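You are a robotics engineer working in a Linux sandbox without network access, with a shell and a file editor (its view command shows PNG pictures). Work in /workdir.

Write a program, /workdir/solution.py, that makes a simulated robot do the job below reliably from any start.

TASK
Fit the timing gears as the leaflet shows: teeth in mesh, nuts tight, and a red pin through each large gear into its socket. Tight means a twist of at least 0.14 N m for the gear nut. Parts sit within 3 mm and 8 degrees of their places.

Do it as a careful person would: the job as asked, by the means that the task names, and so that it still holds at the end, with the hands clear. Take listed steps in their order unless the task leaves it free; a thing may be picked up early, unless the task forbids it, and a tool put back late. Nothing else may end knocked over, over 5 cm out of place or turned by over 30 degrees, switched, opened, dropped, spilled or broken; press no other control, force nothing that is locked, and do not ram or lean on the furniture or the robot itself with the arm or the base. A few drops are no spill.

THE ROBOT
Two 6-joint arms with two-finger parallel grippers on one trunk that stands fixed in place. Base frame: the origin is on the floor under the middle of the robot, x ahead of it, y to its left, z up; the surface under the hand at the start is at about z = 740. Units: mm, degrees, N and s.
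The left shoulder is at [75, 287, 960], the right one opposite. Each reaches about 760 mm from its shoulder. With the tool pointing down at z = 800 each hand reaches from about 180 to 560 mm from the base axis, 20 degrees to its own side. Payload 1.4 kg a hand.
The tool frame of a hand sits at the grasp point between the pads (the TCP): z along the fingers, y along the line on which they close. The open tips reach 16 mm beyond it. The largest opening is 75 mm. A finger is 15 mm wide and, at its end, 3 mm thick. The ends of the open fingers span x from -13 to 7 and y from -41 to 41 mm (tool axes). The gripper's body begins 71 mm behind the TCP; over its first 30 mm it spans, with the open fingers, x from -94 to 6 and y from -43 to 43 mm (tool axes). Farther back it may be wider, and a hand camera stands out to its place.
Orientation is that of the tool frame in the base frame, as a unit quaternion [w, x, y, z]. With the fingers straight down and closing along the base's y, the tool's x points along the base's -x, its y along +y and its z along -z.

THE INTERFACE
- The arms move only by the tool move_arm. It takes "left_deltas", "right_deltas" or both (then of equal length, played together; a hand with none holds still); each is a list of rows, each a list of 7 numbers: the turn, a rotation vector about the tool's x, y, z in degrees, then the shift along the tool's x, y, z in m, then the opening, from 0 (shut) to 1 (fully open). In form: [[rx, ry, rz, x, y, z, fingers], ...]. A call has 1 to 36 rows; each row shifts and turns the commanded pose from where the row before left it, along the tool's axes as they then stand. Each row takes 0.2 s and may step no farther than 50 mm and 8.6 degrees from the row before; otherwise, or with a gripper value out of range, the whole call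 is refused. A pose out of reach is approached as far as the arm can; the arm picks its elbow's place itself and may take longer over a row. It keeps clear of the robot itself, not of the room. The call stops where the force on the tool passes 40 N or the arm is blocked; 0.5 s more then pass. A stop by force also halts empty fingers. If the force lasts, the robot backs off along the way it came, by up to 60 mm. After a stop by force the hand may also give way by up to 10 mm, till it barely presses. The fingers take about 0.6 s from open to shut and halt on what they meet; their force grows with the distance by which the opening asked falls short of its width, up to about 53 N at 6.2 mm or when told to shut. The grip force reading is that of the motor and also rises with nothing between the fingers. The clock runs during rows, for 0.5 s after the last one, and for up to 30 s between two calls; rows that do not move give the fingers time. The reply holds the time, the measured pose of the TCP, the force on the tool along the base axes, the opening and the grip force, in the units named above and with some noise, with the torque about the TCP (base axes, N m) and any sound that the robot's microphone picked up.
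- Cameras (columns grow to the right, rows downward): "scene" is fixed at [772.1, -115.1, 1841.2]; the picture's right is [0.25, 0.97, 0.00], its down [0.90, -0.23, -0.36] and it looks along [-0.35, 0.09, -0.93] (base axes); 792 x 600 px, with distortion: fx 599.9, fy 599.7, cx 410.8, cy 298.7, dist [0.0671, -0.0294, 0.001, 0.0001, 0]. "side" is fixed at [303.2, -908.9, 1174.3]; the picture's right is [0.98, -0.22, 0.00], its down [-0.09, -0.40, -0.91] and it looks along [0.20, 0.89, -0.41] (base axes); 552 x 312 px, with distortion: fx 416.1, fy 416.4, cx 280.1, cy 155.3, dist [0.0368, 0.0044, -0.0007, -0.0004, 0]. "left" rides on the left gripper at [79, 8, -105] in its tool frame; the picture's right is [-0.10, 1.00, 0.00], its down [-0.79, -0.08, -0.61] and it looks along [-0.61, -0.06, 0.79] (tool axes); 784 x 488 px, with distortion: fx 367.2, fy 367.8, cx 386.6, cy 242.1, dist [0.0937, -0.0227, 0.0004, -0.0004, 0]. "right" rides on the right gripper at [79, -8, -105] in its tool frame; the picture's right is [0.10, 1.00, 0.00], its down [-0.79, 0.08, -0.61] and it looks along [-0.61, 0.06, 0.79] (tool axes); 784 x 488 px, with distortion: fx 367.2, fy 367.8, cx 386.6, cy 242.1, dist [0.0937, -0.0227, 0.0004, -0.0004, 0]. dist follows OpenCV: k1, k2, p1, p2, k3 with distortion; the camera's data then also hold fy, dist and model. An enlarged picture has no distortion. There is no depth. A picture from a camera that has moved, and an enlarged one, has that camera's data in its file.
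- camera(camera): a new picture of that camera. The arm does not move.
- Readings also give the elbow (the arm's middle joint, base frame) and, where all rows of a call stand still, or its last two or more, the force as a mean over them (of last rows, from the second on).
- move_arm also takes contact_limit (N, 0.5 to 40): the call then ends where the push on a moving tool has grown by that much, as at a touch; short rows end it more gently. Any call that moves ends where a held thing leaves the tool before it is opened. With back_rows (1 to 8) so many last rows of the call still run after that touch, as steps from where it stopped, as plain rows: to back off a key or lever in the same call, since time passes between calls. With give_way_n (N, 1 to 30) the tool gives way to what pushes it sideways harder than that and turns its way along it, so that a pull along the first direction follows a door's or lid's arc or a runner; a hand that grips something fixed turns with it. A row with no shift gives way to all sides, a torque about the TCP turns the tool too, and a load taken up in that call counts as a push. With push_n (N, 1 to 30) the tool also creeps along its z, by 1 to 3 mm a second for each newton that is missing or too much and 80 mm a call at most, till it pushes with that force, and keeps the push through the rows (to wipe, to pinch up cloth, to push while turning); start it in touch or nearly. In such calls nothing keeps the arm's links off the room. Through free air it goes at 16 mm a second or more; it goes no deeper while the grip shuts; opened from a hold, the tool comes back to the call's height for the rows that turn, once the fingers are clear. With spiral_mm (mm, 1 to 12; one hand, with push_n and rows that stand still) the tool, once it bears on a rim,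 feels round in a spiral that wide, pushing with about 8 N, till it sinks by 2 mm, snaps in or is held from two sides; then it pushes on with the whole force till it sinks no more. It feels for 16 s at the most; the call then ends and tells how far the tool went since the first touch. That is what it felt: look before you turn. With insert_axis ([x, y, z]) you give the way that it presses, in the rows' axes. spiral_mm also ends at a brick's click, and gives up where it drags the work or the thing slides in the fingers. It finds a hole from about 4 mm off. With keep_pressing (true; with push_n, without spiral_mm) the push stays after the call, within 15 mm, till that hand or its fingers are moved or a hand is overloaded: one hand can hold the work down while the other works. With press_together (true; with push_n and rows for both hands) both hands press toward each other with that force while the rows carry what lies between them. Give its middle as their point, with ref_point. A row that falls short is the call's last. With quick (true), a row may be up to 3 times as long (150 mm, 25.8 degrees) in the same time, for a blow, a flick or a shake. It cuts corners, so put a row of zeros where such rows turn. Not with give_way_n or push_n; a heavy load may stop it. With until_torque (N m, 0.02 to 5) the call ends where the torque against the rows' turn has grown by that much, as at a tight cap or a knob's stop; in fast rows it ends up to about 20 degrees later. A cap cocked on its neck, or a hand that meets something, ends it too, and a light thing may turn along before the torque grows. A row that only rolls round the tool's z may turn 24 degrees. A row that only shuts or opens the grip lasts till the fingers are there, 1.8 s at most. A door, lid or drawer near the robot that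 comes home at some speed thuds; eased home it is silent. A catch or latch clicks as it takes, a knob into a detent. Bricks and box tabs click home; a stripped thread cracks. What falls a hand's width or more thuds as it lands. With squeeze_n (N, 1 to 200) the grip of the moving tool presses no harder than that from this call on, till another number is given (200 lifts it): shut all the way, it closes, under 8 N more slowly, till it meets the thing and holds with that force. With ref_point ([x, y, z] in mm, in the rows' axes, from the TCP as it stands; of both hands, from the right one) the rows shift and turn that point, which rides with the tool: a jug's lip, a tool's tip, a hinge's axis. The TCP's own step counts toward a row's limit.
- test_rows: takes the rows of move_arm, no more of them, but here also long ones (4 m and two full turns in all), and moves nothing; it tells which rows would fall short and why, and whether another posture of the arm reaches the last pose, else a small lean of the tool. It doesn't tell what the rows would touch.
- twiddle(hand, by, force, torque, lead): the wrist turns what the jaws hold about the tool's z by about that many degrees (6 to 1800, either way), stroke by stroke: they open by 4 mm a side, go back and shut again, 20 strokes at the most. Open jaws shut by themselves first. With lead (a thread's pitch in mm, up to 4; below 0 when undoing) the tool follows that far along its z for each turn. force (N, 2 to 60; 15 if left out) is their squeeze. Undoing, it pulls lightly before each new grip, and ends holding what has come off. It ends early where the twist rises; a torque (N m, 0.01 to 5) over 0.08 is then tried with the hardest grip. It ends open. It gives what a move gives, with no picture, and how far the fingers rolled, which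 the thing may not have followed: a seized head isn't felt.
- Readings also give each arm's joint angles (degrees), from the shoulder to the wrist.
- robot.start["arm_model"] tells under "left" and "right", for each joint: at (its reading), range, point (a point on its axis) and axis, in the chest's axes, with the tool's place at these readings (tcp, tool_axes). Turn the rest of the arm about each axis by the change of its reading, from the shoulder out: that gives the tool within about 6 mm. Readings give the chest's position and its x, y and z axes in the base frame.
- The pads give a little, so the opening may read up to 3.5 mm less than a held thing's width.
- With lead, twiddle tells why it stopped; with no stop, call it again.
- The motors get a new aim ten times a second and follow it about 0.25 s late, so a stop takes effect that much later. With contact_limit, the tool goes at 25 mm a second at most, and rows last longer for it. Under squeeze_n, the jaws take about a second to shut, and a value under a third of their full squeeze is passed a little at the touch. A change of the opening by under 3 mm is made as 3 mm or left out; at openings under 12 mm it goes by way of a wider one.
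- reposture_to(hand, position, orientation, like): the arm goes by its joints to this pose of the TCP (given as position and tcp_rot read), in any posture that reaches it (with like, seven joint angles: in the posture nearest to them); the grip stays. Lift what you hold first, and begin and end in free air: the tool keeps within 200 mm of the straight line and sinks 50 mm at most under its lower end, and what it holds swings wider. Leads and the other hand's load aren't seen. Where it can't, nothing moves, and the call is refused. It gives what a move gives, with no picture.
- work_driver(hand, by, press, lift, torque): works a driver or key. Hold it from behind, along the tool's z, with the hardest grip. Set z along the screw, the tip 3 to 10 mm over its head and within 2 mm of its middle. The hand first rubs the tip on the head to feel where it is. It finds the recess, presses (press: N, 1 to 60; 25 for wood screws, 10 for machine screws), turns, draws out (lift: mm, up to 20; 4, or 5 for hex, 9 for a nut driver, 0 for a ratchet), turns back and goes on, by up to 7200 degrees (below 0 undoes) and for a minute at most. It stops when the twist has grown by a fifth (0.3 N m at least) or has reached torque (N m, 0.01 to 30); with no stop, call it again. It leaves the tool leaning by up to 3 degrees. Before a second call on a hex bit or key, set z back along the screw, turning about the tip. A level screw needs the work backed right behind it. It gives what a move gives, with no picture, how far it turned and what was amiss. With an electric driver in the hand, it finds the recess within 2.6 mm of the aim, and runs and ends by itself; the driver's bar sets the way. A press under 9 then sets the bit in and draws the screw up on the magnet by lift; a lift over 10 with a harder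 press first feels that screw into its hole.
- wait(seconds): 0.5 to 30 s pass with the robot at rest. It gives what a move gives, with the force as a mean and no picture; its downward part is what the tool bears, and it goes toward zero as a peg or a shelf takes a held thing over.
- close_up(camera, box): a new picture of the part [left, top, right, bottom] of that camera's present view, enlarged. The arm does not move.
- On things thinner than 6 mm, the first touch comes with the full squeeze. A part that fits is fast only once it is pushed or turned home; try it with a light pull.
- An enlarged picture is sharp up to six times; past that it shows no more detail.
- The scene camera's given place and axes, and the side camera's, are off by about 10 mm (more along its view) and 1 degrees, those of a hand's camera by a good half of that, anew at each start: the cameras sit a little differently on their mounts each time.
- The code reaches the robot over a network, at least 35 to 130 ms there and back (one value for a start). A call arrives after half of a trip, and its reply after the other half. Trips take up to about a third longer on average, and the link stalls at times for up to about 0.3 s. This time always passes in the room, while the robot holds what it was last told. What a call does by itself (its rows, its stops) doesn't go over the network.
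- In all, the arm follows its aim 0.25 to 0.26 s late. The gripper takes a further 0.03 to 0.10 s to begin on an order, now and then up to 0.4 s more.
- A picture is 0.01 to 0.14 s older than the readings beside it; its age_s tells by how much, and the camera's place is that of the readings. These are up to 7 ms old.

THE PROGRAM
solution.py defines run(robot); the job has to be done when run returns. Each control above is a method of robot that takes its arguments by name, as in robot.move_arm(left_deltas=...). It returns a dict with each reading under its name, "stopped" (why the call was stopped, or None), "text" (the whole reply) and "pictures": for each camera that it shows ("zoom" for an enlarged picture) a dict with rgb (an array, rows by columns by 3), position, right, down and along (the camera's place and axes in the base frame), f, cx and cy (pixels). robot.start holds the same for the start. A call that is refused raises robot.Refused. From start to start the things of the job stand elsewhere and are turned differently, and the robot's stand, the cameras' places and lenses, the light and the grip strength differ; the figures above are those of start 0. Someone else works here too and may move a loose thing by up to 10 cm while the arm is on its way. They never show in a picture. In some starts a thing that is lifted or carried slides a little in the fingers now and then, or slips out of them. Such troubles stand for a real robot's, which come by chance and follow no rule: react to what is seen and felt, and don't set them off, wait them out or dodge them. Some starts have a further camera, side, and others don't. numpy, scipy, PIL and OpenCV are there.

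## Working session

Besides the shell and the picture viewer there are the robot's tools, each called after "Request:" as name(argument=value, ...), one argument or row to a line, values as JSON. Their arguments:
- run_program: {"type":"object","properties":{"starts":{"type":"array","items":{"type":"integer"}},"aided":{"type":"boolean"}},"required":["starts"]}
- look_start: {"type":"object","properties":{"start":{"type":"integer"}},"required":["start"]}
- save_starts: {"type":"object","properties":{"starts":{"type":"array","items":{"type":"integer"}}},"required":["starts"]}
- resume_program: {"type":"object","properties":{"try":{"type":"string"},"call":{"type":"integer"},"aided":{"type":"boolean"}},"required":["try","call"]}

Start 0 reads:
t: 0.0
left_position: [262.1, 78.3, 1013.6]
left_tcp_rot: [0.002, 0.002, 1.0, 0.002]
left_wrist_force: [0.1, -0.4, -0.2]
left_ft_torque: [-0.03, -0.03, 0.01]
left_width: 75.0
left_finger_force: 0.0
left_joint angles: [42.2, 13.6, 0.0, 81.6, 84.8, 90.3, 42.0]
left_elbow: [120.9, 244.9, 1217.0]
right_position: [331.2, -214.6, 957.8]
right_tcp_rot: [0.0, 0.001, 1.0, 0.001]
right_wrist_force: [-0.3, -1.4, -0.1]
right_ft_torque: [0.02, -0.04, 0.04]
right_width: 75.0
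right_finger_force: 0.0
right_joint angles: [15.1, 12.1, 0.0, 96.3, 71.7, 89.9, 15.2]
right_elbow: [131.8, -280.0, 1218.1]
chest position: [0.1, 0.1, 960.0]
chest axes: [[1.0, -0.0002, 0.0], [0.0002, 1.0, 0.0], [0.0, 0.0, 1.0]]
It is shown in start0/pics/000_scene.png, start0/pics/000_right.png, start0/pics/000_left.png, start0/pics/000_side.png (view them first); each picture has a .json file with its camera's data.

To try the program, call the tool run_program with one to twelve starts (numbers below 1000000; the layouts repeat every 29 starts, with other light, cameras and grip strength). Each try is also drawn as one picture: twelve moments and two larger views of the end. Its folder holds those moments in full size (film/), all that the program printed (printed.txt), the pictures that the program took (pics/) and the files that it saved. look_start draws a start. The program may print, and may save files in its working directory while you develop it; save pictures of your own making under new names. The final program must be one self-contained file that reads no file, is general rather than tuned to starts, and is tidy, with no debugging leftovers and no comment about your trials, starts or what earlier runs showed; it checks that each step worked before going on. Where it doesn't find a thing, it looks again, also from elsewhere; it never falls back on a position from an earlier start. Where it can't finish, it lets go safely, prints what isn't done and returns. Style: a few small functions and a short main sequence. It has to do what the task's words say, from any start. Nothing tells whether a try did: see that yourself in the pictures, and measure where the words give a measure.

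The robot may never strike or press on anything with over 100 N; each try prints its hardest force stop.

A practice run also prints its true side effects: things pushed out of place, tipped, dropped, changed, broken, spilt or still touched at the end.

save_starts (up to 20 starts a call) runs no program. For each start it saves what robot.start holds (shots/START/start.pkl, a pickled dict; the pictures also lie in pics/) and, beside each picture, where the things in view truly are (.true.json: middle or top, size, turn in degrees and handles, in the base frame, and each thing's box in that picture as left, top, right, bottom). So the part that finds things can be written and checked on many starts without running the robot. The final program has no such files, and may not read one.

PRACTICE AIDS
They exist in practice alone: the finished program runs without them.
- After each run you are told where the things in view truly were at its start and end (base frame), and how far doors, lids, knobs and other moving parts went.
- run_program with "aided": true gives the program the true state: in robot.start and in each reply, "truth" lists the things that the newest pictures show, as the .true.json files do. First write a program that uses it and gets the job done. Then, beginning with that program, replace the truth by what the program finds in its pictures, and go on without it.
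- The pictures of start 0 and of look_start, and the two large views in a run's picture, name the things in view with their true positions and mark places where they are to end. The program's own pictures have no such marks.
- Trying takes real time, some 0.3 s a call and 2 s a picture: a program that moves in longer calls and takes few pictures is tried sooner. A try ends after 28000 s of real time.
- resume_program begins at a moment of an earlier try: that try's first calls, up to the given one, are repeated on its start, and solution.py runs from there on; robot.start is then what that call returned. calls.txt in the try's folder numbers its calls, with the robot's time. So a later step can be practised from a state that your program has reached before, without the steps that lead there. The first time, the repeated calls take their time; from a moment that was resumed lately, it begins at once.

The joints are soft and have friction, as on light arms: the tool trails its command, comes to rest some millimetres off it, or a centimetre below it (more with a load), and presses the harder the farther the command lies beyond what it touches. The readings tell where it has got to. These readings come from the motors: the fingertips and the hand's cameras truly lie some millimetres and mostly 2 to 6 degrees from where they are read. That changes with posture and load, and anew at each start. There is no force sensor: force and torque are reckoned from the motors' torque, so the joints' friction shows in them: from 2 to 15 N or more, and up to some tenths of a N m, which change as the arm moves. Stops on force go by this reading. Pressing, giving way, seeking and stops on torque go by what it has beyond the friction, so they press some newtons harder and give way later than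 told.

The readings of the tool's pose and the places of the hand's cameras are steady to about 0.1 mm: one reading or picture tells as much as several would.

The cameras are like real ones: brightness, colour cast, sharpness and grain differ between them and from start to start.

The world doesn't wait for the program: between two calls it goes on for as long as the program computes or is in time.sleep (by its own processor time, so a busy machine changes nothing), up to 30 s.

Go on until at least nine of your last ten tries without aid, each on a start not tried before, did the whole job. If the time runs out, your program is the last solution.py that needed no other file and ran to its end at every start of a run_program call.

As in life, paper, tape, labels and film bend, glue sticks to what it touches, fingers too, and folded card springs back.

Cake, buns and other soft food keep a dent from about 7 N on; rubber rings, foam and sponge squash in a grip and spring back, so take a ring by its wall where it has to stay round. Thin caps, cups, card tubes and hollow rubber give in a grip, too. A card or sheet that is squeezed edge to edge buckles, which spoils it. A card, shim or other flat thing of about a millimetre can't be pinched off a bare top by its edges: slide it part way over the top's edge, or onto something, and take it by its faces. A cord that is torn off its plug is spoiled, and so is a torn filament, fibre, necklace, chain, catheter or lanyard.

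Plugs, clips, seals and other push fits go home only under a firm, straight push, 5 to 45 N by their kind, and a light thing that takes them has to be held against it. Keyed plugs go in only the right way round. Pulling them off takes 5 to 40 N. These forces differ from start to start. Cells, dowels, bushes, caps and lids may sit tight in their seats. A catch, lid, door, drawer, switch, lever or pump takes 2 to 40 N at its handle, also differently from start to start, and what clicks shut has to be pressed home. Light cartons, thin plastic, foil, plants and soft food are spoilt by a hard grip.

```bash
cd /workdir; ls -laR . | head -50; cat start0/pics/*.json; nproc; free -g; python3 -V
```

```text
.:
total 16
drwxr-xr-x  4 agent agent 4096 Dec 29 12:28 .
drwxr-xr-x 22 root  root  4096 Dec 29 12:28 ..
drwxr-xr-x  2 agent agent 4096 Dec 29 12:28 pics
drwxr-xr-x  3 agent agent 4096 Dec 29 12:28 start0

./pics:
total 8
drwxr-xr-x 2 agent agent 4096 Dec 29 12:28 .
drwxr-xr-x 4 agent agent 4096 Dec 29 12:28 ..

./start0:
total 12
drwxr-xr-x 3 agent agent 4096 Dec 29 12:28 .
drwxr-xr-x 4 agent agent 4096 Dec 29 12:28 ..
drwxr-xr-x 2 agent agent 4096 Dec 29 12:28 pics

./start0/pics:
total 1916
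drwxr-xr-x 2 agent agent   4096 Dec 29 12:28 .
drwxr-xr-x 3 agent agent   4096 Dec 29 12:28 ..
-rw-r--r-- 1 agent agent    273 Jan  1  1970 000_left.json
-rw-r--r-- 1 agent agent 600274 Jan  1  1970 000_left.png
-rw-r--r-- 1 agent agent    275 Jan  1  1970 000_right.json
-rw-r--r-- 1 agent agent 415493 Jan  1  1970 000_right.png
-rw-r--r-- 1 agent agent    273 Jan  1  1970 000_scene.json
-rw-r--r-- 1 agent agent 656850 Jan  1  1970 000_scene.png
-rw-r--r-- 1 agent agent    274 Jan  1  1970 000_side.json
-rw-r--r-- 1 agent agent 255799 Jan  1  1970 000_side.png
{"position": [183.3, 86.4, 1118.6], "right": [0.1001, 0.995, 0.0038], "down": [0.784, -0.0812, 0.6153], "along": [0.6126, -0.0587, -0.7882], "f": 367.2, "cx": 386.6, "cy": 242.1, "fy": 367.8, "dist": [0.0937, -0.0227, 0.0004, -0.0004, 0], "model": "radial", "age_s": 0.037}{"position": [251.5, -222.2, 1062.9], "right": [-0.0978, 0.9952, 0.0006], "down": [0.7868, 0.077, 0.6125], "along": [0.6094, 0.0604, -0.7905], "f": 367.2, "cx": 386.6, "cy": 242.1, "fy": 367.8, "dist": [0.0937, -0.0227, 0.0004, -0.0004, 0], "model": "radial", "age_s": 0.016}{"position": [772.1, -115.1, 1841.2], "right": [0.2466, 0.9691, 0.0], "down": [0.9044, -0.2301, -0.3592], "along": [-0.3482, 0.0886, -0.9332], "f": 599.9, "cx": 410.8, "cy": 298.7, "fy": 599.7, "dist": [0.0671, -0.0294, 0.001, 0.0001, 0], "model": "radial", "age_s": 0.014}{"position": [303.2, -908.9, 1174.3], "right": [0.9764, -0.216, 0.0], "down": [-0.0886, -0.4004, -0.9121], "along": [0.197, 0.8905, -0.4101], "f": 416.1, "cx": 280.1, "cy": 155.3, "fy": 416.4, "dist": [0.0368, 0.0044, -0.0007, -0.0004, 0], "model": "radial", "age_s": 0.018}2
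               total        used        free      shared  buff/cache   available
Mem:               3           0           3           0           0           3
Swap:              0           0           0
Python 3.13.15
```

View /workdir/start0/pics/000_scene.png

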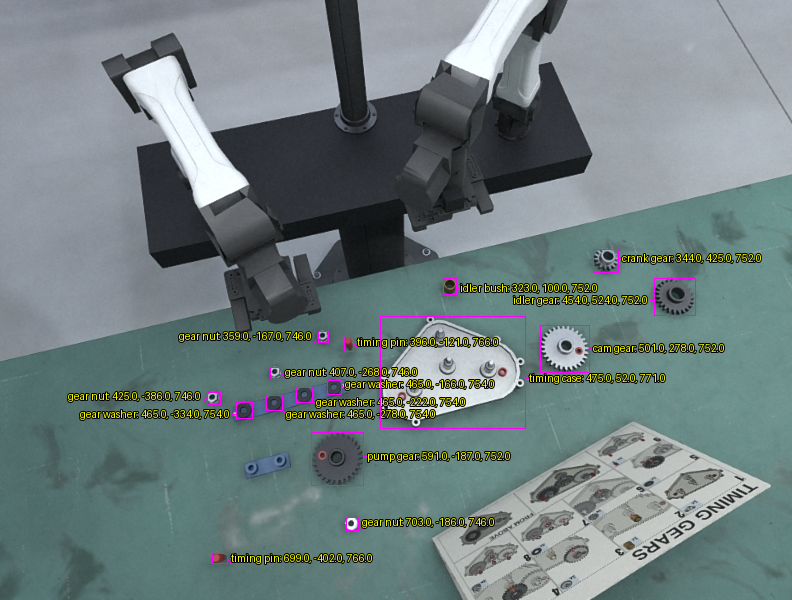

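View /workdir/start0/pics/000_right.png

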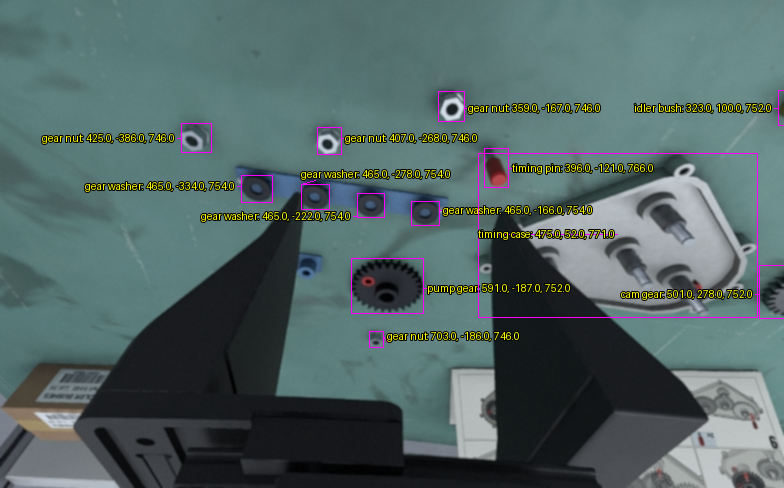

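View /workdir/start0/pics/000_left.png

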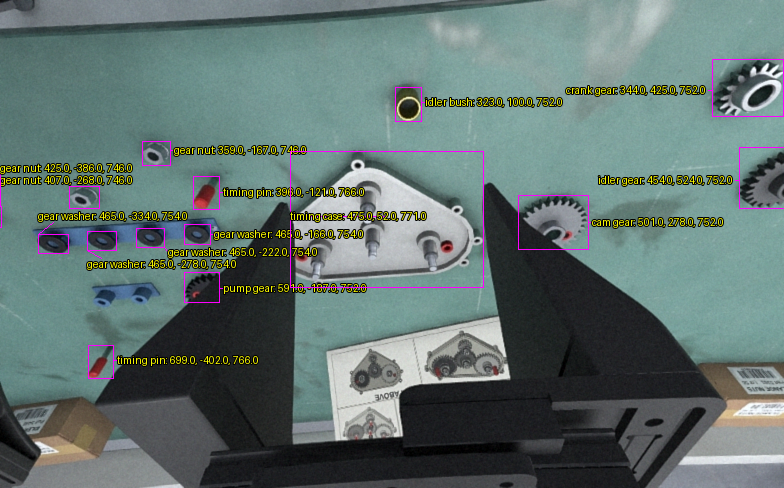

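View /workdir/start0/pics/000_side.png

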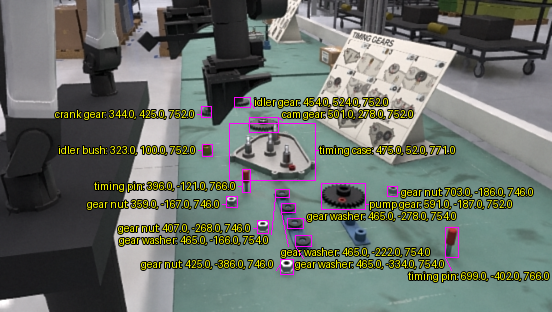

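Request:
save_starts(
  starts=[0,1,2,3,4,5,6,7,8,9,10,11,12,13,14,15,16,17,18,19],
)

```text
shots/0: start.pkl, pics/000_scene.true.json, pics/000_right.true.json, pics/000_left.true.json, pics/000_side.true.json
shots/1: start.pkl, pics/000_scene.true.json, pics/000_right.true.json, pics/000_left.true.json, pics/000_side.true.json
shots/2: start.pkl, pics/000_scene.true.json, pics/000_right.true.json, pics/000_left.true.json, pics/000_side.true.json
shots/3: start.pkl, pics/000_scene.true.json, pics/000_right.true.json, pics/000_left.true.json, pics/000_side.true.json
shots/4: start.pkl, pics/000_scene.true.json, pics/000_right.true.json, pics/000_left.true.json, pics/000_side.true.json
shots/5: start.pkl, pics/000_scene.true.json, pics/000_right.true.json, pics/000_left.true.json, pics/000_side.true.json
shots/6: start.pkl, pics/000_scene.true.json, pics/000_right.true.json, pics/000_left.true.json, pics/000_side.true.json
shots/7: start.pkl, pics/000_scene.true.json, pics/000_right.true.json, pics/000_left.true.json, pics/000_side.true.json
shots/8: start.pkl, pics/000_scene.true.json, pics/000_right.true.json, pics/000_left.true.json, pics/000_side.true.json
shots/9: start.pkl, pics/000_scene.true.json, pics/000_right.true.json, pics/000_left.true.json, pics/000_side.true.json
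shots/10: start.pkl, pics/000_scene.true.json, pics/000_right.true.json, pics/000_left.true.json, pics/000_side.true.json
shots/11: start.pkl, pics/000_scene.true.json, pics/000_right.true.json, pics/000_left.true.json, pics/000_side.true.json
shots/12: start.pkl, pics/000_scene.true.json, pics/000_right.true.json, pics/000_left.true.json, pics/000_side.true.json
shots/13: start.pkl, pics/000_scene.true.json, pics/000_right.true.json, pics/000_left.true.json, pics/000_side.true.json
shots/14: start.pkl, pics/000_scene.true.json, pics/000_right.true.json, pics/000_left.true.json, pics/000_side.true.json
shots/15: start.pkl, pics/000_scene.true.json, pics/000_right.true.json, pics/000_left.true.json, pics/000_side.true.json
shots/16: start.pkl, pics/000_scene.true.json, pics/000_right.true.json, pics/000_left.true.json, pics/000_side.true.json
shots/17: start.pkl, pics/000_scene.true.json, pics/000_right.true.json, pics/000_left.true.json, pics/000_side.true.json
shots/18: start.pkl, pics/000_scene.true.json, pics/000_right.true.json, pics/000_left.true.json, pics/000_side.true.json
shots/19: start.pkl, pics/000_scene.true.json, pics/000_right.true.json, pics/000_left.true.json, pics/000_side.true.json
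```

```bash
cd /workdir; ls -R shots | head -40; cat shots/0/pics/*scene*.true.json; pip list 2>/dev/null
```

```text
shots:
0
1
10
11
12
13
14
15
16
17
18
19
2
3
4
5
6
7
8
9

shots/0:
pics
start.pkl

shots/0/pics:
000_left.json
000_left.png
000_left.true.json
000_right.json
000_right.png
000_right.true.json
000_scene.json
000_scene.png
000_scene.true.json
000_side.json
000_side.png
000_side.true.json

{"time_s": 0.0, "things": [{"name": "idler bush", "centre": [323.0, 100.0, 752.0], "size": [24.0, 24.0, 24.0], "yaw": 169.0, "tilt": 0, "foot_top_z": [740.0, 764.0], "box": [443, 278, 456, 294]}, {"name": "idler gear", "centre": [454.0, 524.0, 752.0], "size": [75.0, 75.0, 24.0], "yaw": 163.0, "tilt": 0, "foot_top_z": [740.0, 764.0], "box": [654, 278, 695, 315]}, {"name": "gear washer", "centre": [465.0, -166.0, 754.0], "size": [28.0, 28.0, 4.0], "yaw": -90.0, "tilt": 0, "foot_top_z": [752.0, 756.0], "box": [327, 380, 341, 394]}, {"name": "crank gear", "centre": [344.0, 425.0, 752.0], "size": [48.0, 47.0, 24.0], "yaw": -1.0, "tilt": 0, "foot_top_z": [740.0, 764.0], "box": [593, 249, 618, 272]}, {"name": "gear washer", "centre": [465.0, -222.0, 754.0], "size": [28.0, 28.0, 4.0], "yaw": -90.0, "tilt": 0, "foot_top_z": [752.0, 756.0], "box": [296, 387, 312, 402]}, {"name": "cam gear", "centre": [501.0, 278.0, 752.0], "size": [90.0, 90.0, 24.0], "yaw": 61.0, "tilt": 0, "foot_top_z": [740.0, 764.0], "box": [540, 325, 589, 372]}, {"name": "gear washer", "centre": [465.0, -278.0, 754.0], "size": [28.0, 28.0, 4.0], "yaw": -90.0, "tilt": 0, "foot_top_z": [752.0, 756.0], "box": [266, 395, 282, 410]}, {"name": "pump gear", "centre": [591.0, -187.0, 752.0], "size": [90.0, 90.0, 24.0], "yaw": -115.0, "tilt": 0, "foot_top_z": [740.0, 764.0], "box": [311, 432, 363, 485]}, {"name": "gear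 washer", "centre": [465.0, -334.0, 754.0], "size": [28.0, 28.0, 4.0], "yaw": -90.0, "tilt": 0, "foot_top_z": [752.0, 756.0], "box": [236, 402, 252, 418]}, {"name": "timing pin", "centre": [699.0, -402.0, 766.0], "size": [14.0, 14.0, 52.0], "yaw": -101.0, "tilt": 0, "foot_top_z": [740.0, 792.0], "box": [212, 553, 227, 563]}, {"name": "timing pin", "centre": [396.0, -121.0, 766.0], "size": [14.0, 14.0, 52.0], "yaw": 157.0, "tilt": 0, "foot_top_z": [740.0, 792.0], "box": [344, 337, 353, 351]}, {"name": "gear nut", "centre": [359.0, -167.0, 746.0], "size": [21.0, 21.0, 13.0], "yaw": 82.0, "tilt": 0, "foot_top_z": [740.0, 753.0], "box": [318, 331, 328, 342]}, {"name": "gear nut", "centre": [407.0, -268.0, 746.0], "size": [21.0, 21.0, 13.0], "yaw": 20.0, "tilt": 0, "foot_top_z": [740.0, 753.0], "box": [270, 367, 281, 379]}, {"name": "gear nut", "centre": [703.0, -186.0, 746.0], "size": [21.0, 21.0, 13.0], "yaw": 102.0, "tilt": 0, "foot_top_z": [740.0, 753.0], "box": [346, 517, 358, 530]}, {"name": "gear nut", "centre": [425.0, -386.0, 746.0], "size": [21.0, 21.0, 13.0], "yaw": 141.0, "tilt": 0, "foot_top_z": [740.0, 753.0], "box": [207, 392, 220, 404]}, {"name": "timing case", "centre": [475.0, 52.0, 771.0], "size": [282.0, 200.0, 62.0], "yaw": -90.0, "tilt": 0, "foot_top_z": [740.0, 802.0], "box": [380, 316, 525, 428]}]}
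```

Request:
save_starts(
  starts=[20,21,22,23,24,25,26,27,28],
)

```text
shots/20: start.pkl, pics/000_scene.true.json, pics/000_right.true.json, pics/000_left.true.json, pics/000_side.true.json
shots/21: start.pkl, pics/000_scene.true.json, pics/000_right.true.json, pics/000_left.true.json, pics/000_side.true.json
shots/22: start.pkl, pics/000_scene.true.json, pics/000_right.true.json, pics/000_left.true.json, pics/000_side.true.json
shots/23: start.pkl, pics/000_scene.true.json, pics/000_right.true.json, pics/000_left.true.json, pics/000_side.true.json
shots/24: start.pkl, pics/000_scene.true.json, pics/000_right.true.json, pics/000_left.true.json, pics/000_side.true.json
shots/25: start.pkl, pics/000_scene.true.json, pics/000_right.true.json, pics/000_left.true.json, pics/000_side.true.json
shots/26: start.pkl, pics/000_scene.true.json, pics/000_right.true.json, pics/000_left.true.json, pics/000_side.true.json
shots/27: start.pkl, pics/000_scene.true.json, pics/000_right.true.json, pics/000_left.true.json, pics/000_side.true.json
shots/28: start.pkl, pics/000_scene.true.json, pics/000_right.true.json, pics/000_left.true.json, pics/000_side.true.json
```

```bash
cd /workdir; python3 -c "
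import pickle
s=pickle.load(open('shots/0/start.pkl','rb'))
for k,v in s.items():
    if k=='pictures':
        for c,p in v.items(): print(c,{a:(b if a!='rgb' else b.shape) for a,b in p.items()})
    else: print(k,':',v)
"
python3 -c "import cv2,scipy,numpy,PIL;print(cv2.__version__,scipy.__version__,numpy.__version__,PIL.__version__)"; python3 -c "import matplotlib"; python3 -c "import sklearn"; python3 -c "import torch"; python3 -c "import numba"; which gcc g++ cc
```

```text
stopped : None
text : t: 0.0
left_position: [262.1, 78.3, 1013.6]
left_tcp_rot: [0.002, 0.002, 1.0, 0.002]
left_wrist_force: [0.1, -0.4, -0.2]
left_ft_torque: [-0.03, -0.03, 0.01]
left_width: 75.0
left_finger_force: 0.0
left_joint angles: [42.2, 13.6, 0.0, 81.6, 84.8, 90.3, 42.0]
left_elbow: [120.9, 244.9, 1217.0]
right_position: [331.2, -214.6, 957.8]
right_tcp_rot: [0.0, 0.001, 1.0, 0.001]
right_wrist_force: [-0.3, -1.4, -0.1]
right_ft_torque: [0.02, -0.04, 0.04]
right_width: 75.0
right_finger_force: 0.0
right_joint angles: [15.1, 12.1, 0.0, 96.3, 71.7, 89.9, 15.2]
right_elbow: [131.8, -280.0, 1218.1]
chest position: [0.1, 0.1, 960.0]
chest axes: [[1.0, -0.0002, 0.0], [0.0002, 1.0, 0.0], [0.0, 0.0, 1.0]]
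t : 0.0
left_position : [262.1, 78.3, 1013.6]
left_tcp_rot : [0.002, 0.002, 1.0, 0.002]
left_wrist_force : [0.1, -0.4, -0.2]
left_ft_torque : [-0.03, -0.03, 0.01]
left_width : 75.0
left_finger_force : 0.0
left_joint angles : [42.2, 13.6, 0.0, 81.6, 84.8, 90.3, 42.0]
left_elbow : [120.9, 244.9, 1217.0]
right_position : [331.2, -214.6, 957.8]
right_tcp_rot : [0.0, 0.001, 1.0, 0.001]
right_wrist_force : [-0.3, -1.4, -0.1]
right_ft_torque : [0.02, -0.04, 0.04]
right_width : 75.0
right_finger_force : 0.0
right_joint angles : [15.1, 12.1, 0.0, 96.3, 71.7, 89.9, 15.2]
right_elbow : [131.8, -280.0, 1218.1]
chest position : [0.1, 0.1, 960.0]
chest axes : [[1.0, -0.0002, 0.0], [0.0002, 1.0, 0.0], [0.0, 0.0, 1.0]]
scene {'position': array([ 772.1, -115.1, 1841.2]), 'right': array([0.2466, 0.9691, 0.    ]), 'down': array([ 0.9044, -0.2301, -0.3592]), 'along': array([-0.3482,  0.0886, -0.9332]), 'f': 599.9, 'cx': 410.8, 'cy': 298.7, 'fy': 599.7, 'dist': array([ 0.0671, -0.0294,  0.001 ,  0.0001,  0.    ]), 'model': 'radial', 'age_s': 0.014, 'rgb': (600, 792, 3)}
right {'position': array([ 251.5, -222.2, 1062.9]), 'right': array([-9.780e-02,  9.952e-01,  6.000e-04]), 'down': array([0.7868, 0.077 , 0.6125]), 'along': array([ 0.6094,  0.0604, -0.7905]), 'f': 367.2, 'cx': 386.6, 'cy': 242.1, 'fy': 367.8, 'dist': array([ 0.0937, -0.0227,  0.0004, -0.0004,  0.    ]), 'model': 'radial', 'age_s': 0.016, 'rgb': (488, 784, 3)}
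left {'position': array([ 183.3,   86.4, 1118.6]), 'right': array([0.1001, 0.995 , 0.0038]), 'down': array([ 0.784 , -0.0812,  0.6153]), 'along': array([ 0.6126, -0.0587, -0.7882]), 'f': 367.2, 'cx': 386.6, 'cy': 242.1, 'fy': 367.8, 'dist': array([ 0.0937, -0.0227,  0.0004, -0.0004,  0.    ]), 'model': 'radial', 'age_s': 0.037, 'rgb': (488, 784, 3)}
side {'position': array([ 303.2, -908.9, 1174.3]), 'right': array([ 0.9764, -0.216 ,  0.    ]), 'down': array([-0.0886, -0.4004, -0.9121]), 'along': array([ 0.197 ,  0.8905, -0.4101]), 'f': 416.1, 'cx': 280.1, 'cy': 155.3, 'fy': 416.4, 'dist': array([ 0.0368,  0.0044, -0.0007, -0.0004,  0.    ]), 'model': 'radial', 'age_s': 0.018, 'rgb': (312, 552, 3)}
arm_model : {'left': {'at': [42.17, 13.59, 0.0, 81.63, 84.77, 90.29, 41.96], 'range': [[-148.0, 173.0], [-88.0, 118.0], [0.0, 0.0], [2.0, 175.0], [-88.0, 88.0], [2.0, 178.0], [-118.0, 118.0]], 'point': [[60.0, 300.0, -40.9], [74.8, 286.6, 0.0], [74.8, 286.6, 0.0], [120.8, 244.9, 256.6], [305.7, 77.5, 294.1], [335.0, 51.0, 220.1], [305.8, 77.6, 184.8]], 'axis': [[0.0, 0.0, -1.0], [0.6713, 0.7412, 0.0], [0.0, 0.0, 0.0], [0.6713, 0.7412, 0.0], [0.6713, 0.7412, 0.0], [0.7412, -0.6713, 0.0003], [-0.0036, -0.0035, 1.0]], 'slides': [False, False, False, False, False, False, False], 'tcp': [262.3, 78.2, 53.6], 'tool_axes': [[-1.0, 0.0036, -0.0036], [0.0035, 1.0, 0.0035], [0.0036, 0.0035, -1.0]]}, 'right': {'at': [15.14, 12.05, 0.0, 96.29, 71.68, 89.94, 15.2], 'range': [[-148.0, 173.0], [-88.0, 118.0], [0.0, 0.0], [2.0, 175.0], [-88.0, 88.0], [2.0, 178.0], [-118.0, 118.0]], 'point': [[60.0, -300.0, -40.9], [79.3, -294.8, 0.0], [79.3, -294.8, 0.0], [132.5, -280.4, 258.2], [375.2, -214.7, 238.1], [413.3, -204.4, 164.0], [375.2, -214.7, 128.8]], 'axis': [[0.0, 0.0, 1.0], [-0.2612, 0.9653,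 0.0], [0.0, 0.0, 0.0], [-0.2612, 0.9653, 0.0], [-0.2612, 0.9653, 0.0], [-0.9653, -0.2612, 0.0002], [-0.0005, 0.001, -1.0]], 'slides': [False, False, False, False, False, False, False], 'tcp': [331.1, -214.5, -2.2], 'tool_axes': [[-1.0, 0.0009, 0.0005], [0.0009, 1.0, 0.001], [-0.0005, 0.001, -1.0]]}}
4.12.0 1.16.1 2.3.5 12.3.0Traceback (most recent call last):
  File "<string>", line 1, in <module>
    import matplotlib
ModuleNotFoundError: No module named 'matplotlib'
Traceback (most recent call last):
  File "<string>", line 1, in <module>
    import sklearn
ModuleNotFoundError: No module named 'sklearn'
Traceback (most recent call last):
  File "<string>", line 1, in <module>
    import torch
ModuleNotFoundError: No module named 'torch'
Traceback (most recent call last):
  File "<string>", line 1, in <module>
    import numba
ModuleNotFoundError: No module named 'numba'
which: no gcc in (/usr/local/sbin:/usr/local/bin:/usr/sbin:/usr/bin:/sbin:/bin)
which: no g++ in (/usr/local/sbin:/usr/local/bin:/usr/sbin:/usr/bin:/sbin:/bin)
which: no cc in (/usr/local/sbin:/usr/local/bin:/usr/sbin:/usr/bin:/sbin:/bin)
```

```bash
cd /workdir; cat > solution.py <<'EOF'
import numpy as np
from PIL import Image
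def run(robot):
    def sv(r, name):
        for k,p in r['pictures'].items():
            Image.fromarray(p['rgb']).save(f'{name}_{k}.png')
            print(name,k,{a:(b if a!='rgb' else b.shape) for a,b in p.items()})
    print(robot.start.keys())
    sv(robot.close_up(camera='scene', box=[420,410,780,600]),'leaf')
    sv(robot.close_up(camera='side', box=[310,20,470,170]),'leafside')
    sv(robot.close_up(camera='scene', box=[370,300,540,440]),'case')
    # left camera looks at the leaflet
    r=robot.move_arm(left_deltas=[[0,-5,0,-0.02,0,0,1]]*8)
    print(r['text']); print(r.keys())
    sv(r,'m1')
    r=robot.camera(camera='left'); sv(r,'c1'); print(r['text'])
    sv(robot.close_up(camera='left', box=[250,60,550,260]),'leafleft')
EOF
python3 - <<'EOF'
from PIL import Image
import glob
ims=[Image.open(f'/workdir/shots/{i}/pics/000_scene.png').resize((528,400)) for i in range(12)]
W=Image.new('RGB',(528*4,400*3))
for i,im in enumerate(ims): W.paste(im,((i%4)*528,(i//4)*400))
W.save('/workdir/pics/m1.png')
EOF
```

```text
(no output)
```

Request:
run_program(
  starts=[0],
  aided=true,
)

```text
start 0: the program ran to its end; ended at 4 s after 6 calls; force stops 0; side effects: none; picture: runs/003_start0/film.png
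truly, at the start (base frame, mm): idler bush middle [323.0, 100.0, 752.0], turned 169.0 degrees; idler gear middle [454.0, 524.0, 752.0], turned 163.0 degrees; gear washer middle [465.0, -166.0, 754.0], turned -90.0 degrees; crank gear middle [344.0, 425.0, 752.0], turned -1.0 degrees; gear washer middle [465.0, -222.0, 754.0], turned -90.0 degrees; cam gear middle [501.0, 278.0, 752.0], turned 61.0 degrees; gear washer middle [465.0, -278.0, 754.0], turned -90.0 degrees; pump gear middle [591.0, -187.0, 752.0], turned -115.0 degrees; gear washer middle [465.0, -334.0, 754.0], turned -90.0 degrees; timing pin middle [699.0, -402.0, 766.0], turned -101.0 degrees; timing pin middle [396.0, -121.0, 766.0], turned 157.0 degrees; gear nut middle [359.0, -167.0, 746.0], turned 82.0 degrees; gear nut middle [407.0, -268.0, 746.0], turned 20.0 degrees; gear nut middle [703.0, -186.0, 746.0], turned 102.0 degrees; gear nut middle [425.0, -386.0, 746.0], turned 141.0 degrees; timing case middle [475.0, 52.0, 771.0], turned -90.0 degrees
truly, at the end (base frame, mm): idler bush middle [323.0, 100.0, 752.0], turned 169.0 degrees; idler gear middle [454.0, 524.0, 752.0], turned 163.0 degrees; gear washer middle [465.0, -166.0, 754.0], turned -90.0 degrees; crank gear middle [344.0, 425.0, 752.0], turned -1.0 degrees; gear washer middle [465.0, -222.0, 754.0], turned -90.0 degrees; cam gear middle [501.0, 278.0, 752.0], turned 61.0 degrees; gear washer middle [465.0, -278.0, 754.0], turned -90.0 degrees; pump gear middle [591.0, -187.0, 752.0], turned -115.0 degrees; gear washer middle [465.0, -334.0, 754.0], turned -90.0 degrees; timing pin middle [699.0, -402.0, 766.0], turned -101.0 degrees; timing pin middle [396.0, -121.0, 766.0], turned 157.0 degrees; gear nut middle [359.0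, -167.0, 746.0], turned 82.0 degrees; gear nut middle [407.0, -268.0, 746.0], turned 20.0 degrees; gear nut middle [703.0, -186.0, 746.0], turned 102.0 degrees; gear nut middle [425.0, -386.0, 746.0], turned 141.0 degrees; timing case middle [475.0, 52.0, 771.0], turned -90.0 degrees
'down': array([ 0.9044, -0.2301, -0.3592]), 'along': array([-0.3482,  0.0886, -0.9332]), 'f': 1349.6, 'cx': -20.5, 'cy': -89.7, 'age_s': 0.023, 'rgb': (600, 792, 3)}
leafside zoom {'position': array([ 303.2, -908.9, 1174.3]), 'right': array([ 0.9764, -0.216 ,  0.    ]), 'down': array([-0.0886, -0.4004, -0.9121]), 'along': array([ 0.197 ,  0.8905, -0.4101]), 'f': 876.5, 'cx': 46.0, 'cy': 283.4, 'age_s': 0.04, 'rgb': (315, 552, 3)}
case zoom {'position': array([ 772.1, -115.1, 1841.2]), 'right': array([0.2466, 0.9691, 0.    ]), 'down': array([ 0.9044, -0.2301, -0.3592]), 'along': array([-0.3482,  0.0886, -0.9332]), 'f': 2583.8, 'cx': 206.4, 'cy': -5.7, 'age_s': 0.034, 'rgb': (600, 792, 3)}
t: 3.2
left_position: [410.2, 76.5, 1058.3]
left_tcp_rot: [0.339, 0.001, 0.941, 0.0]
left_wrist_force: [-1.8, 1.1, -0.3]
left_ft_torque: [-0.02, 0.03, 0.0]
left_width: 75.0
left_finger_force: 0.0
left_joint angles: [38.8, 11.2, 0.0, 79.4, 56.6, 113.5, 31.6]
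left_elbow: [115.0, 255.0, 1219.2]
right_position: [331.3, -214.7, 957.8]
right_tcp_rot: [0.0, 0.001, 1.0, 0.001]
right_wrist_force: [-0.2, 0.1, -0.4]
right_ft_torque: [0.02, 0.0, 0.01]
right_width: 75.0
right_finger_force: 0.0
right_joint angles: [15.1, 12.0, 0.0, 96.3, 71.7, 89.9, 15.2]
right_elbow: [133.0, -279.9, 1218.0]
left joints allow a turn about the tool's z of: [150.0, -80.0]
chest position: [0.1, 0.1, 960.0]
chest axes: [[1.0, 0.0, 0.0], [0.0, 1.0, 0.0], [0.0, 0.0, 1.0]]
dict_keys(['stopped', 'text', 't', 'left_position', 'left_tcp_rot', 'left_wrist_force', 'left_ft_torque', 'left_width', 'left_finger_force', 'left_joint angles', 'left_elbow', 'right_position', 'right_tcp_rot', 'right_wrist_force', 'right_ft_torque', 'right_width', 'right_finger_force', 'right_joint angles', 'right_elbow', "left joints allow a turn about the tool's z of", 'chest position', 'chest axes', 'truth', 'pictures'])
c1 left {'position': array([ 283. ,   85.2, 1088.8]), 'right': array([0.0765, 0.9951, 0.0624]), 'down': array([ 0.2157, -0.0776,  0.9733]), 'along': array([ 0.9735, -0.061 , -0.2206]), 'f': 367.2, 'cx': 386.6, 'cy': 242.1, 'fy': 367.8, 'dist': array([ 0.0937, -0.0227,  0.0004, -0.0004,  0.    ]), 'model': 'radial', 'age_s': 0.047, 'rgb': (488, 784, 3)}
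taken
leafleft zoom {'position': array([ 282.9,   85.2, 1088.8]), 'right': array([0.0763, 0.9951, 0.0622]), 'down': array([ 0.2157, -0.0774,  0.9734]), 'along': array([ 0.9735, -0.0609, -0.2206]), 'f': 914.5, 'cx': 359.7, 'cy': 443.8, 'age_s': 0.036, 'rgb': (488, 784, 3)}
```

View /workdir/pics/m1.png

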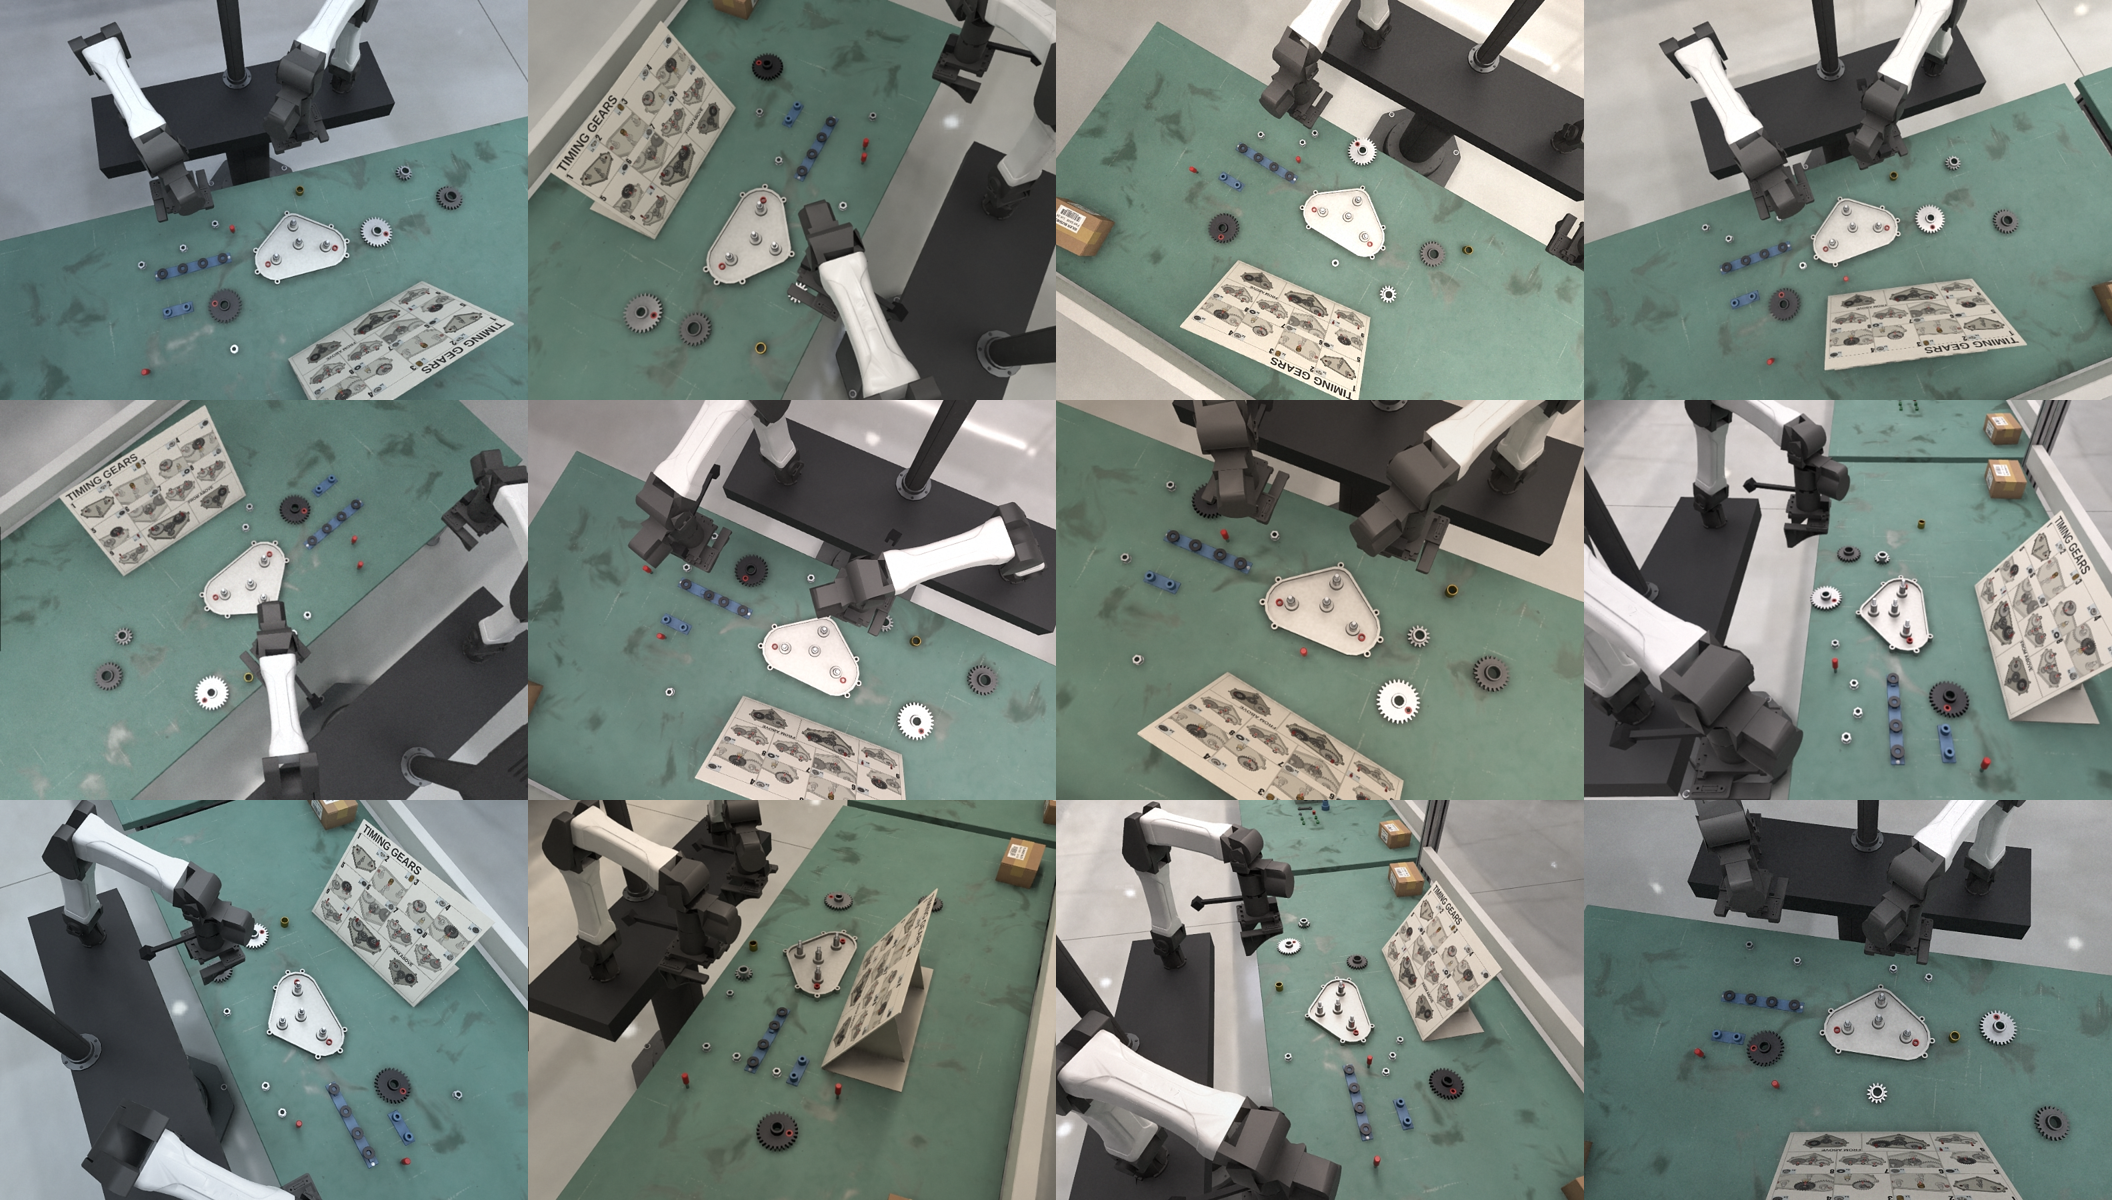

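```bash
cd /workdir; ls -R runs/003_start0; cat runs/003_start0/calls.txt; cat runs/003_start0/printed.txt | head -5
```

```text
runs/003_start0:
c1_left.png
calls.txt
case_zoom.png
film
film.png
leaf_zoom.png
leafleft_zoom.png
leafside_zoom.png
pics
printed.txt
solution.py

runs/003_start0/film:
00_0s.png
01_0s.png
02_0s.png
03_0s.png
04_0s.png
05_0s.png
06_4s.png
07_4s.png
08_4s.png
09_4s.png
10_4s.png
11_4s.png

runs/003_start0/pics:
000_left.json
000_left.png
000_right.json
000_right.png
000_scene.json
000_scene.png
000_side.json
000_side.png
001_zoom.json
001_zoom.png
002_zoom.json
002_zoom.png
003_zoom.json
003_zoom.png
005_left.json
005_left.png
006_zoom.json
006_zoom.png
1 0.1 s close_up
2 0.5 s close_up
3 0.7 s close_up
4 3.2 s move_arm
5 3.3 s camera
6 3.6 s close_up
dict_keys(['stopped', 'text', 't', 'left_position', 'left_tcp_rot', 'left_wrist_force', 'left_ft_torque', 'left_width', 'left_finger_force', 'left_joint angles', 'left_elbow', 'right_position', 'right_tcp_rot', 'right_wrist_force', 'right_ft_torque', 'right_width', 'right_finger_force', 'right_joint angles', 'right_elbow', 'chest position', 'chest axes', 'truth', 'pictures', 'arm_model'])
leaf zoom {'position': array([ 772.1, -115.1, 1841.2]), 'right': array([0.2466, 0.9691, 0.    ]), 'down': array([ 0.9044, -0.2301, -0.3592]), 'along': array([-0.3482,  0.0886, -0.9332]), 'f': 1349.6, 'cx': -20.5, 'cy': -89.7, 'age_s': 0.023, 'rgb': (600, 792, 3)}
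leafside zoom {'position': array([ 303.2, -908.9, 1174.3]), 'right': array([ 0.9764, -0.216 ,  0.    ]), 'down': array([-0.0886, -0.4004, -0.9121]), 'along': array([ 0.197 ,  0.8905, -0.4101]), 'f': 876.5, 'cx': 46.0, 'cy': 283.4, 'age_s': 0.04, 'rgb': (315, 552, 3)}
case zoom {'position': array([ 772.1, -115.1, 1841.2]), 'right': array([0.2466, 0.9691, 0.    ]), 'down': array([ 0.9044, -0.2301, -0.3592]), 'along': array([-0.3482,  0.0886, -0.9332]), 'f': 2583.8, 'cx': 206.4, 'cy': -5.7, 'age_s': 0.034, 'rgb': (600, 792, 3)}
t: 3.2
```

View /workdir/runs/003_start0/film.png

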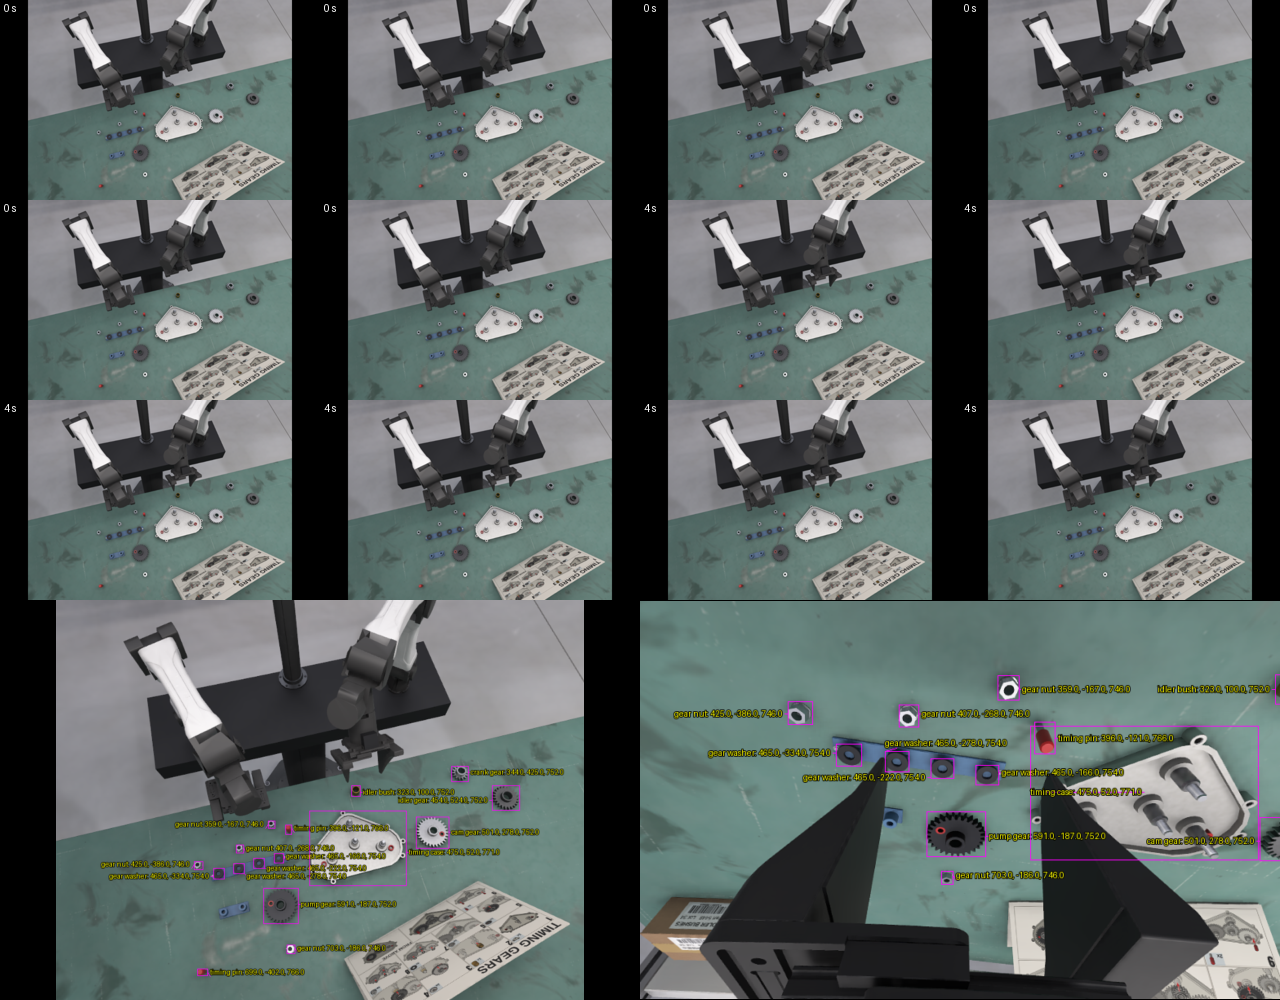

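View /workdir/runs/003_start0/c1_left.png

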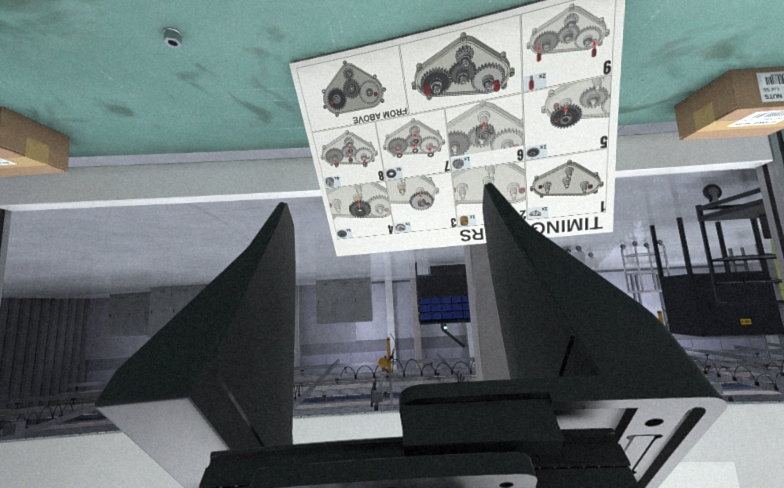

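View /workdir/runs/003_start0/leaf_zoom.png

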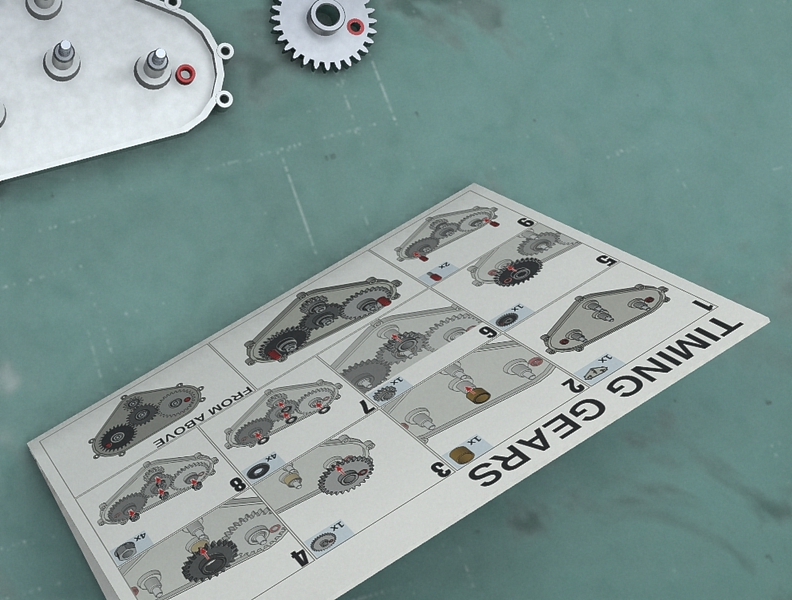

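View /workdir/runs/003_start0/case_zoom.png

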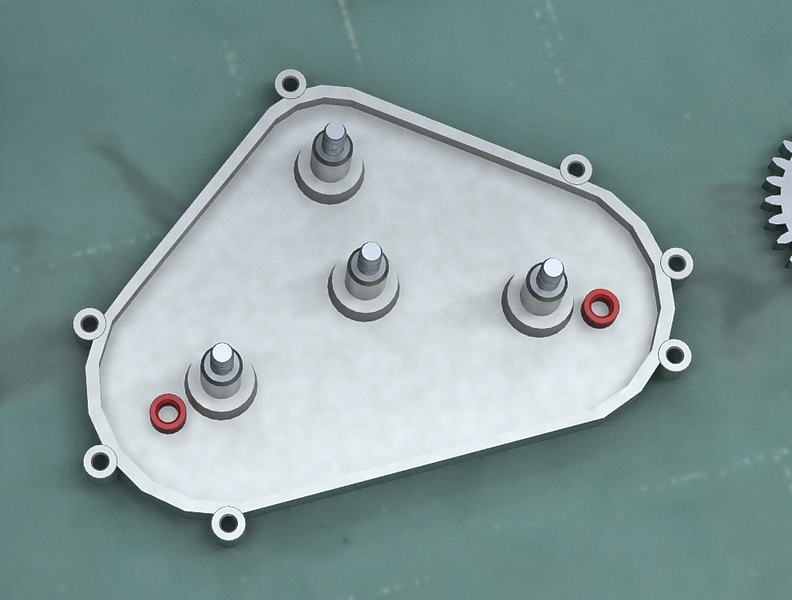

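```bash
cd /workdir; cat > solution.py <<'EOF'
import numpy as np
from PIL import Image
def run(robot):
    def sv(r, name, rot=False):
        for k,p in r['pictures'].items():
            a=p['rgb']
            if rot: a=a[::-1,::-1]
            Image.fromarray(np.ascontiguousarray(a)).save(f'{name}.png')
    r=robot.move_arm(left_deltas=[[0,-3,0,-0.02,0,0,1]]*8)
    r=robot.camera(camera='left'); sv(r,'c1',True)
    r=robot.move_arm(left_deltas=[[0,-5,0,-0.0,0,0,1]]*4)
    r=robot.camera(camera='left'); sv(r,'c2',True)
    r=robot.move_arm(left_deltas=[[0,-5,0,-0.0,0,0,1]]*3)
    r=robot.camera(camera='left'); sv(r,'c3',True)
    for n,b in dict(cam=[520,310,610,385],idler=[635,265,715,325],crank=[575,235,640,285],pump=[295,420,385,495],bush=[420,265,480,310],rack=[225,370,350,425],holder=[235,440,305,490],pin=[310,322,375,365]).items():
        sv(robot.close_up(camera='scene', box=b),'p_'+n)
    for n,b in dict(cam=[240,105,290,140],case=[220,120,325,190],pump=[310,175,375,215],rack=[255,180,330,280],pin=[225,160,270,210],holder=[335,210,385,260]).items():
        sv(robot.close_up(camera='side', box=b),'s_'+n)
EOF
```

```text
(no output)
```

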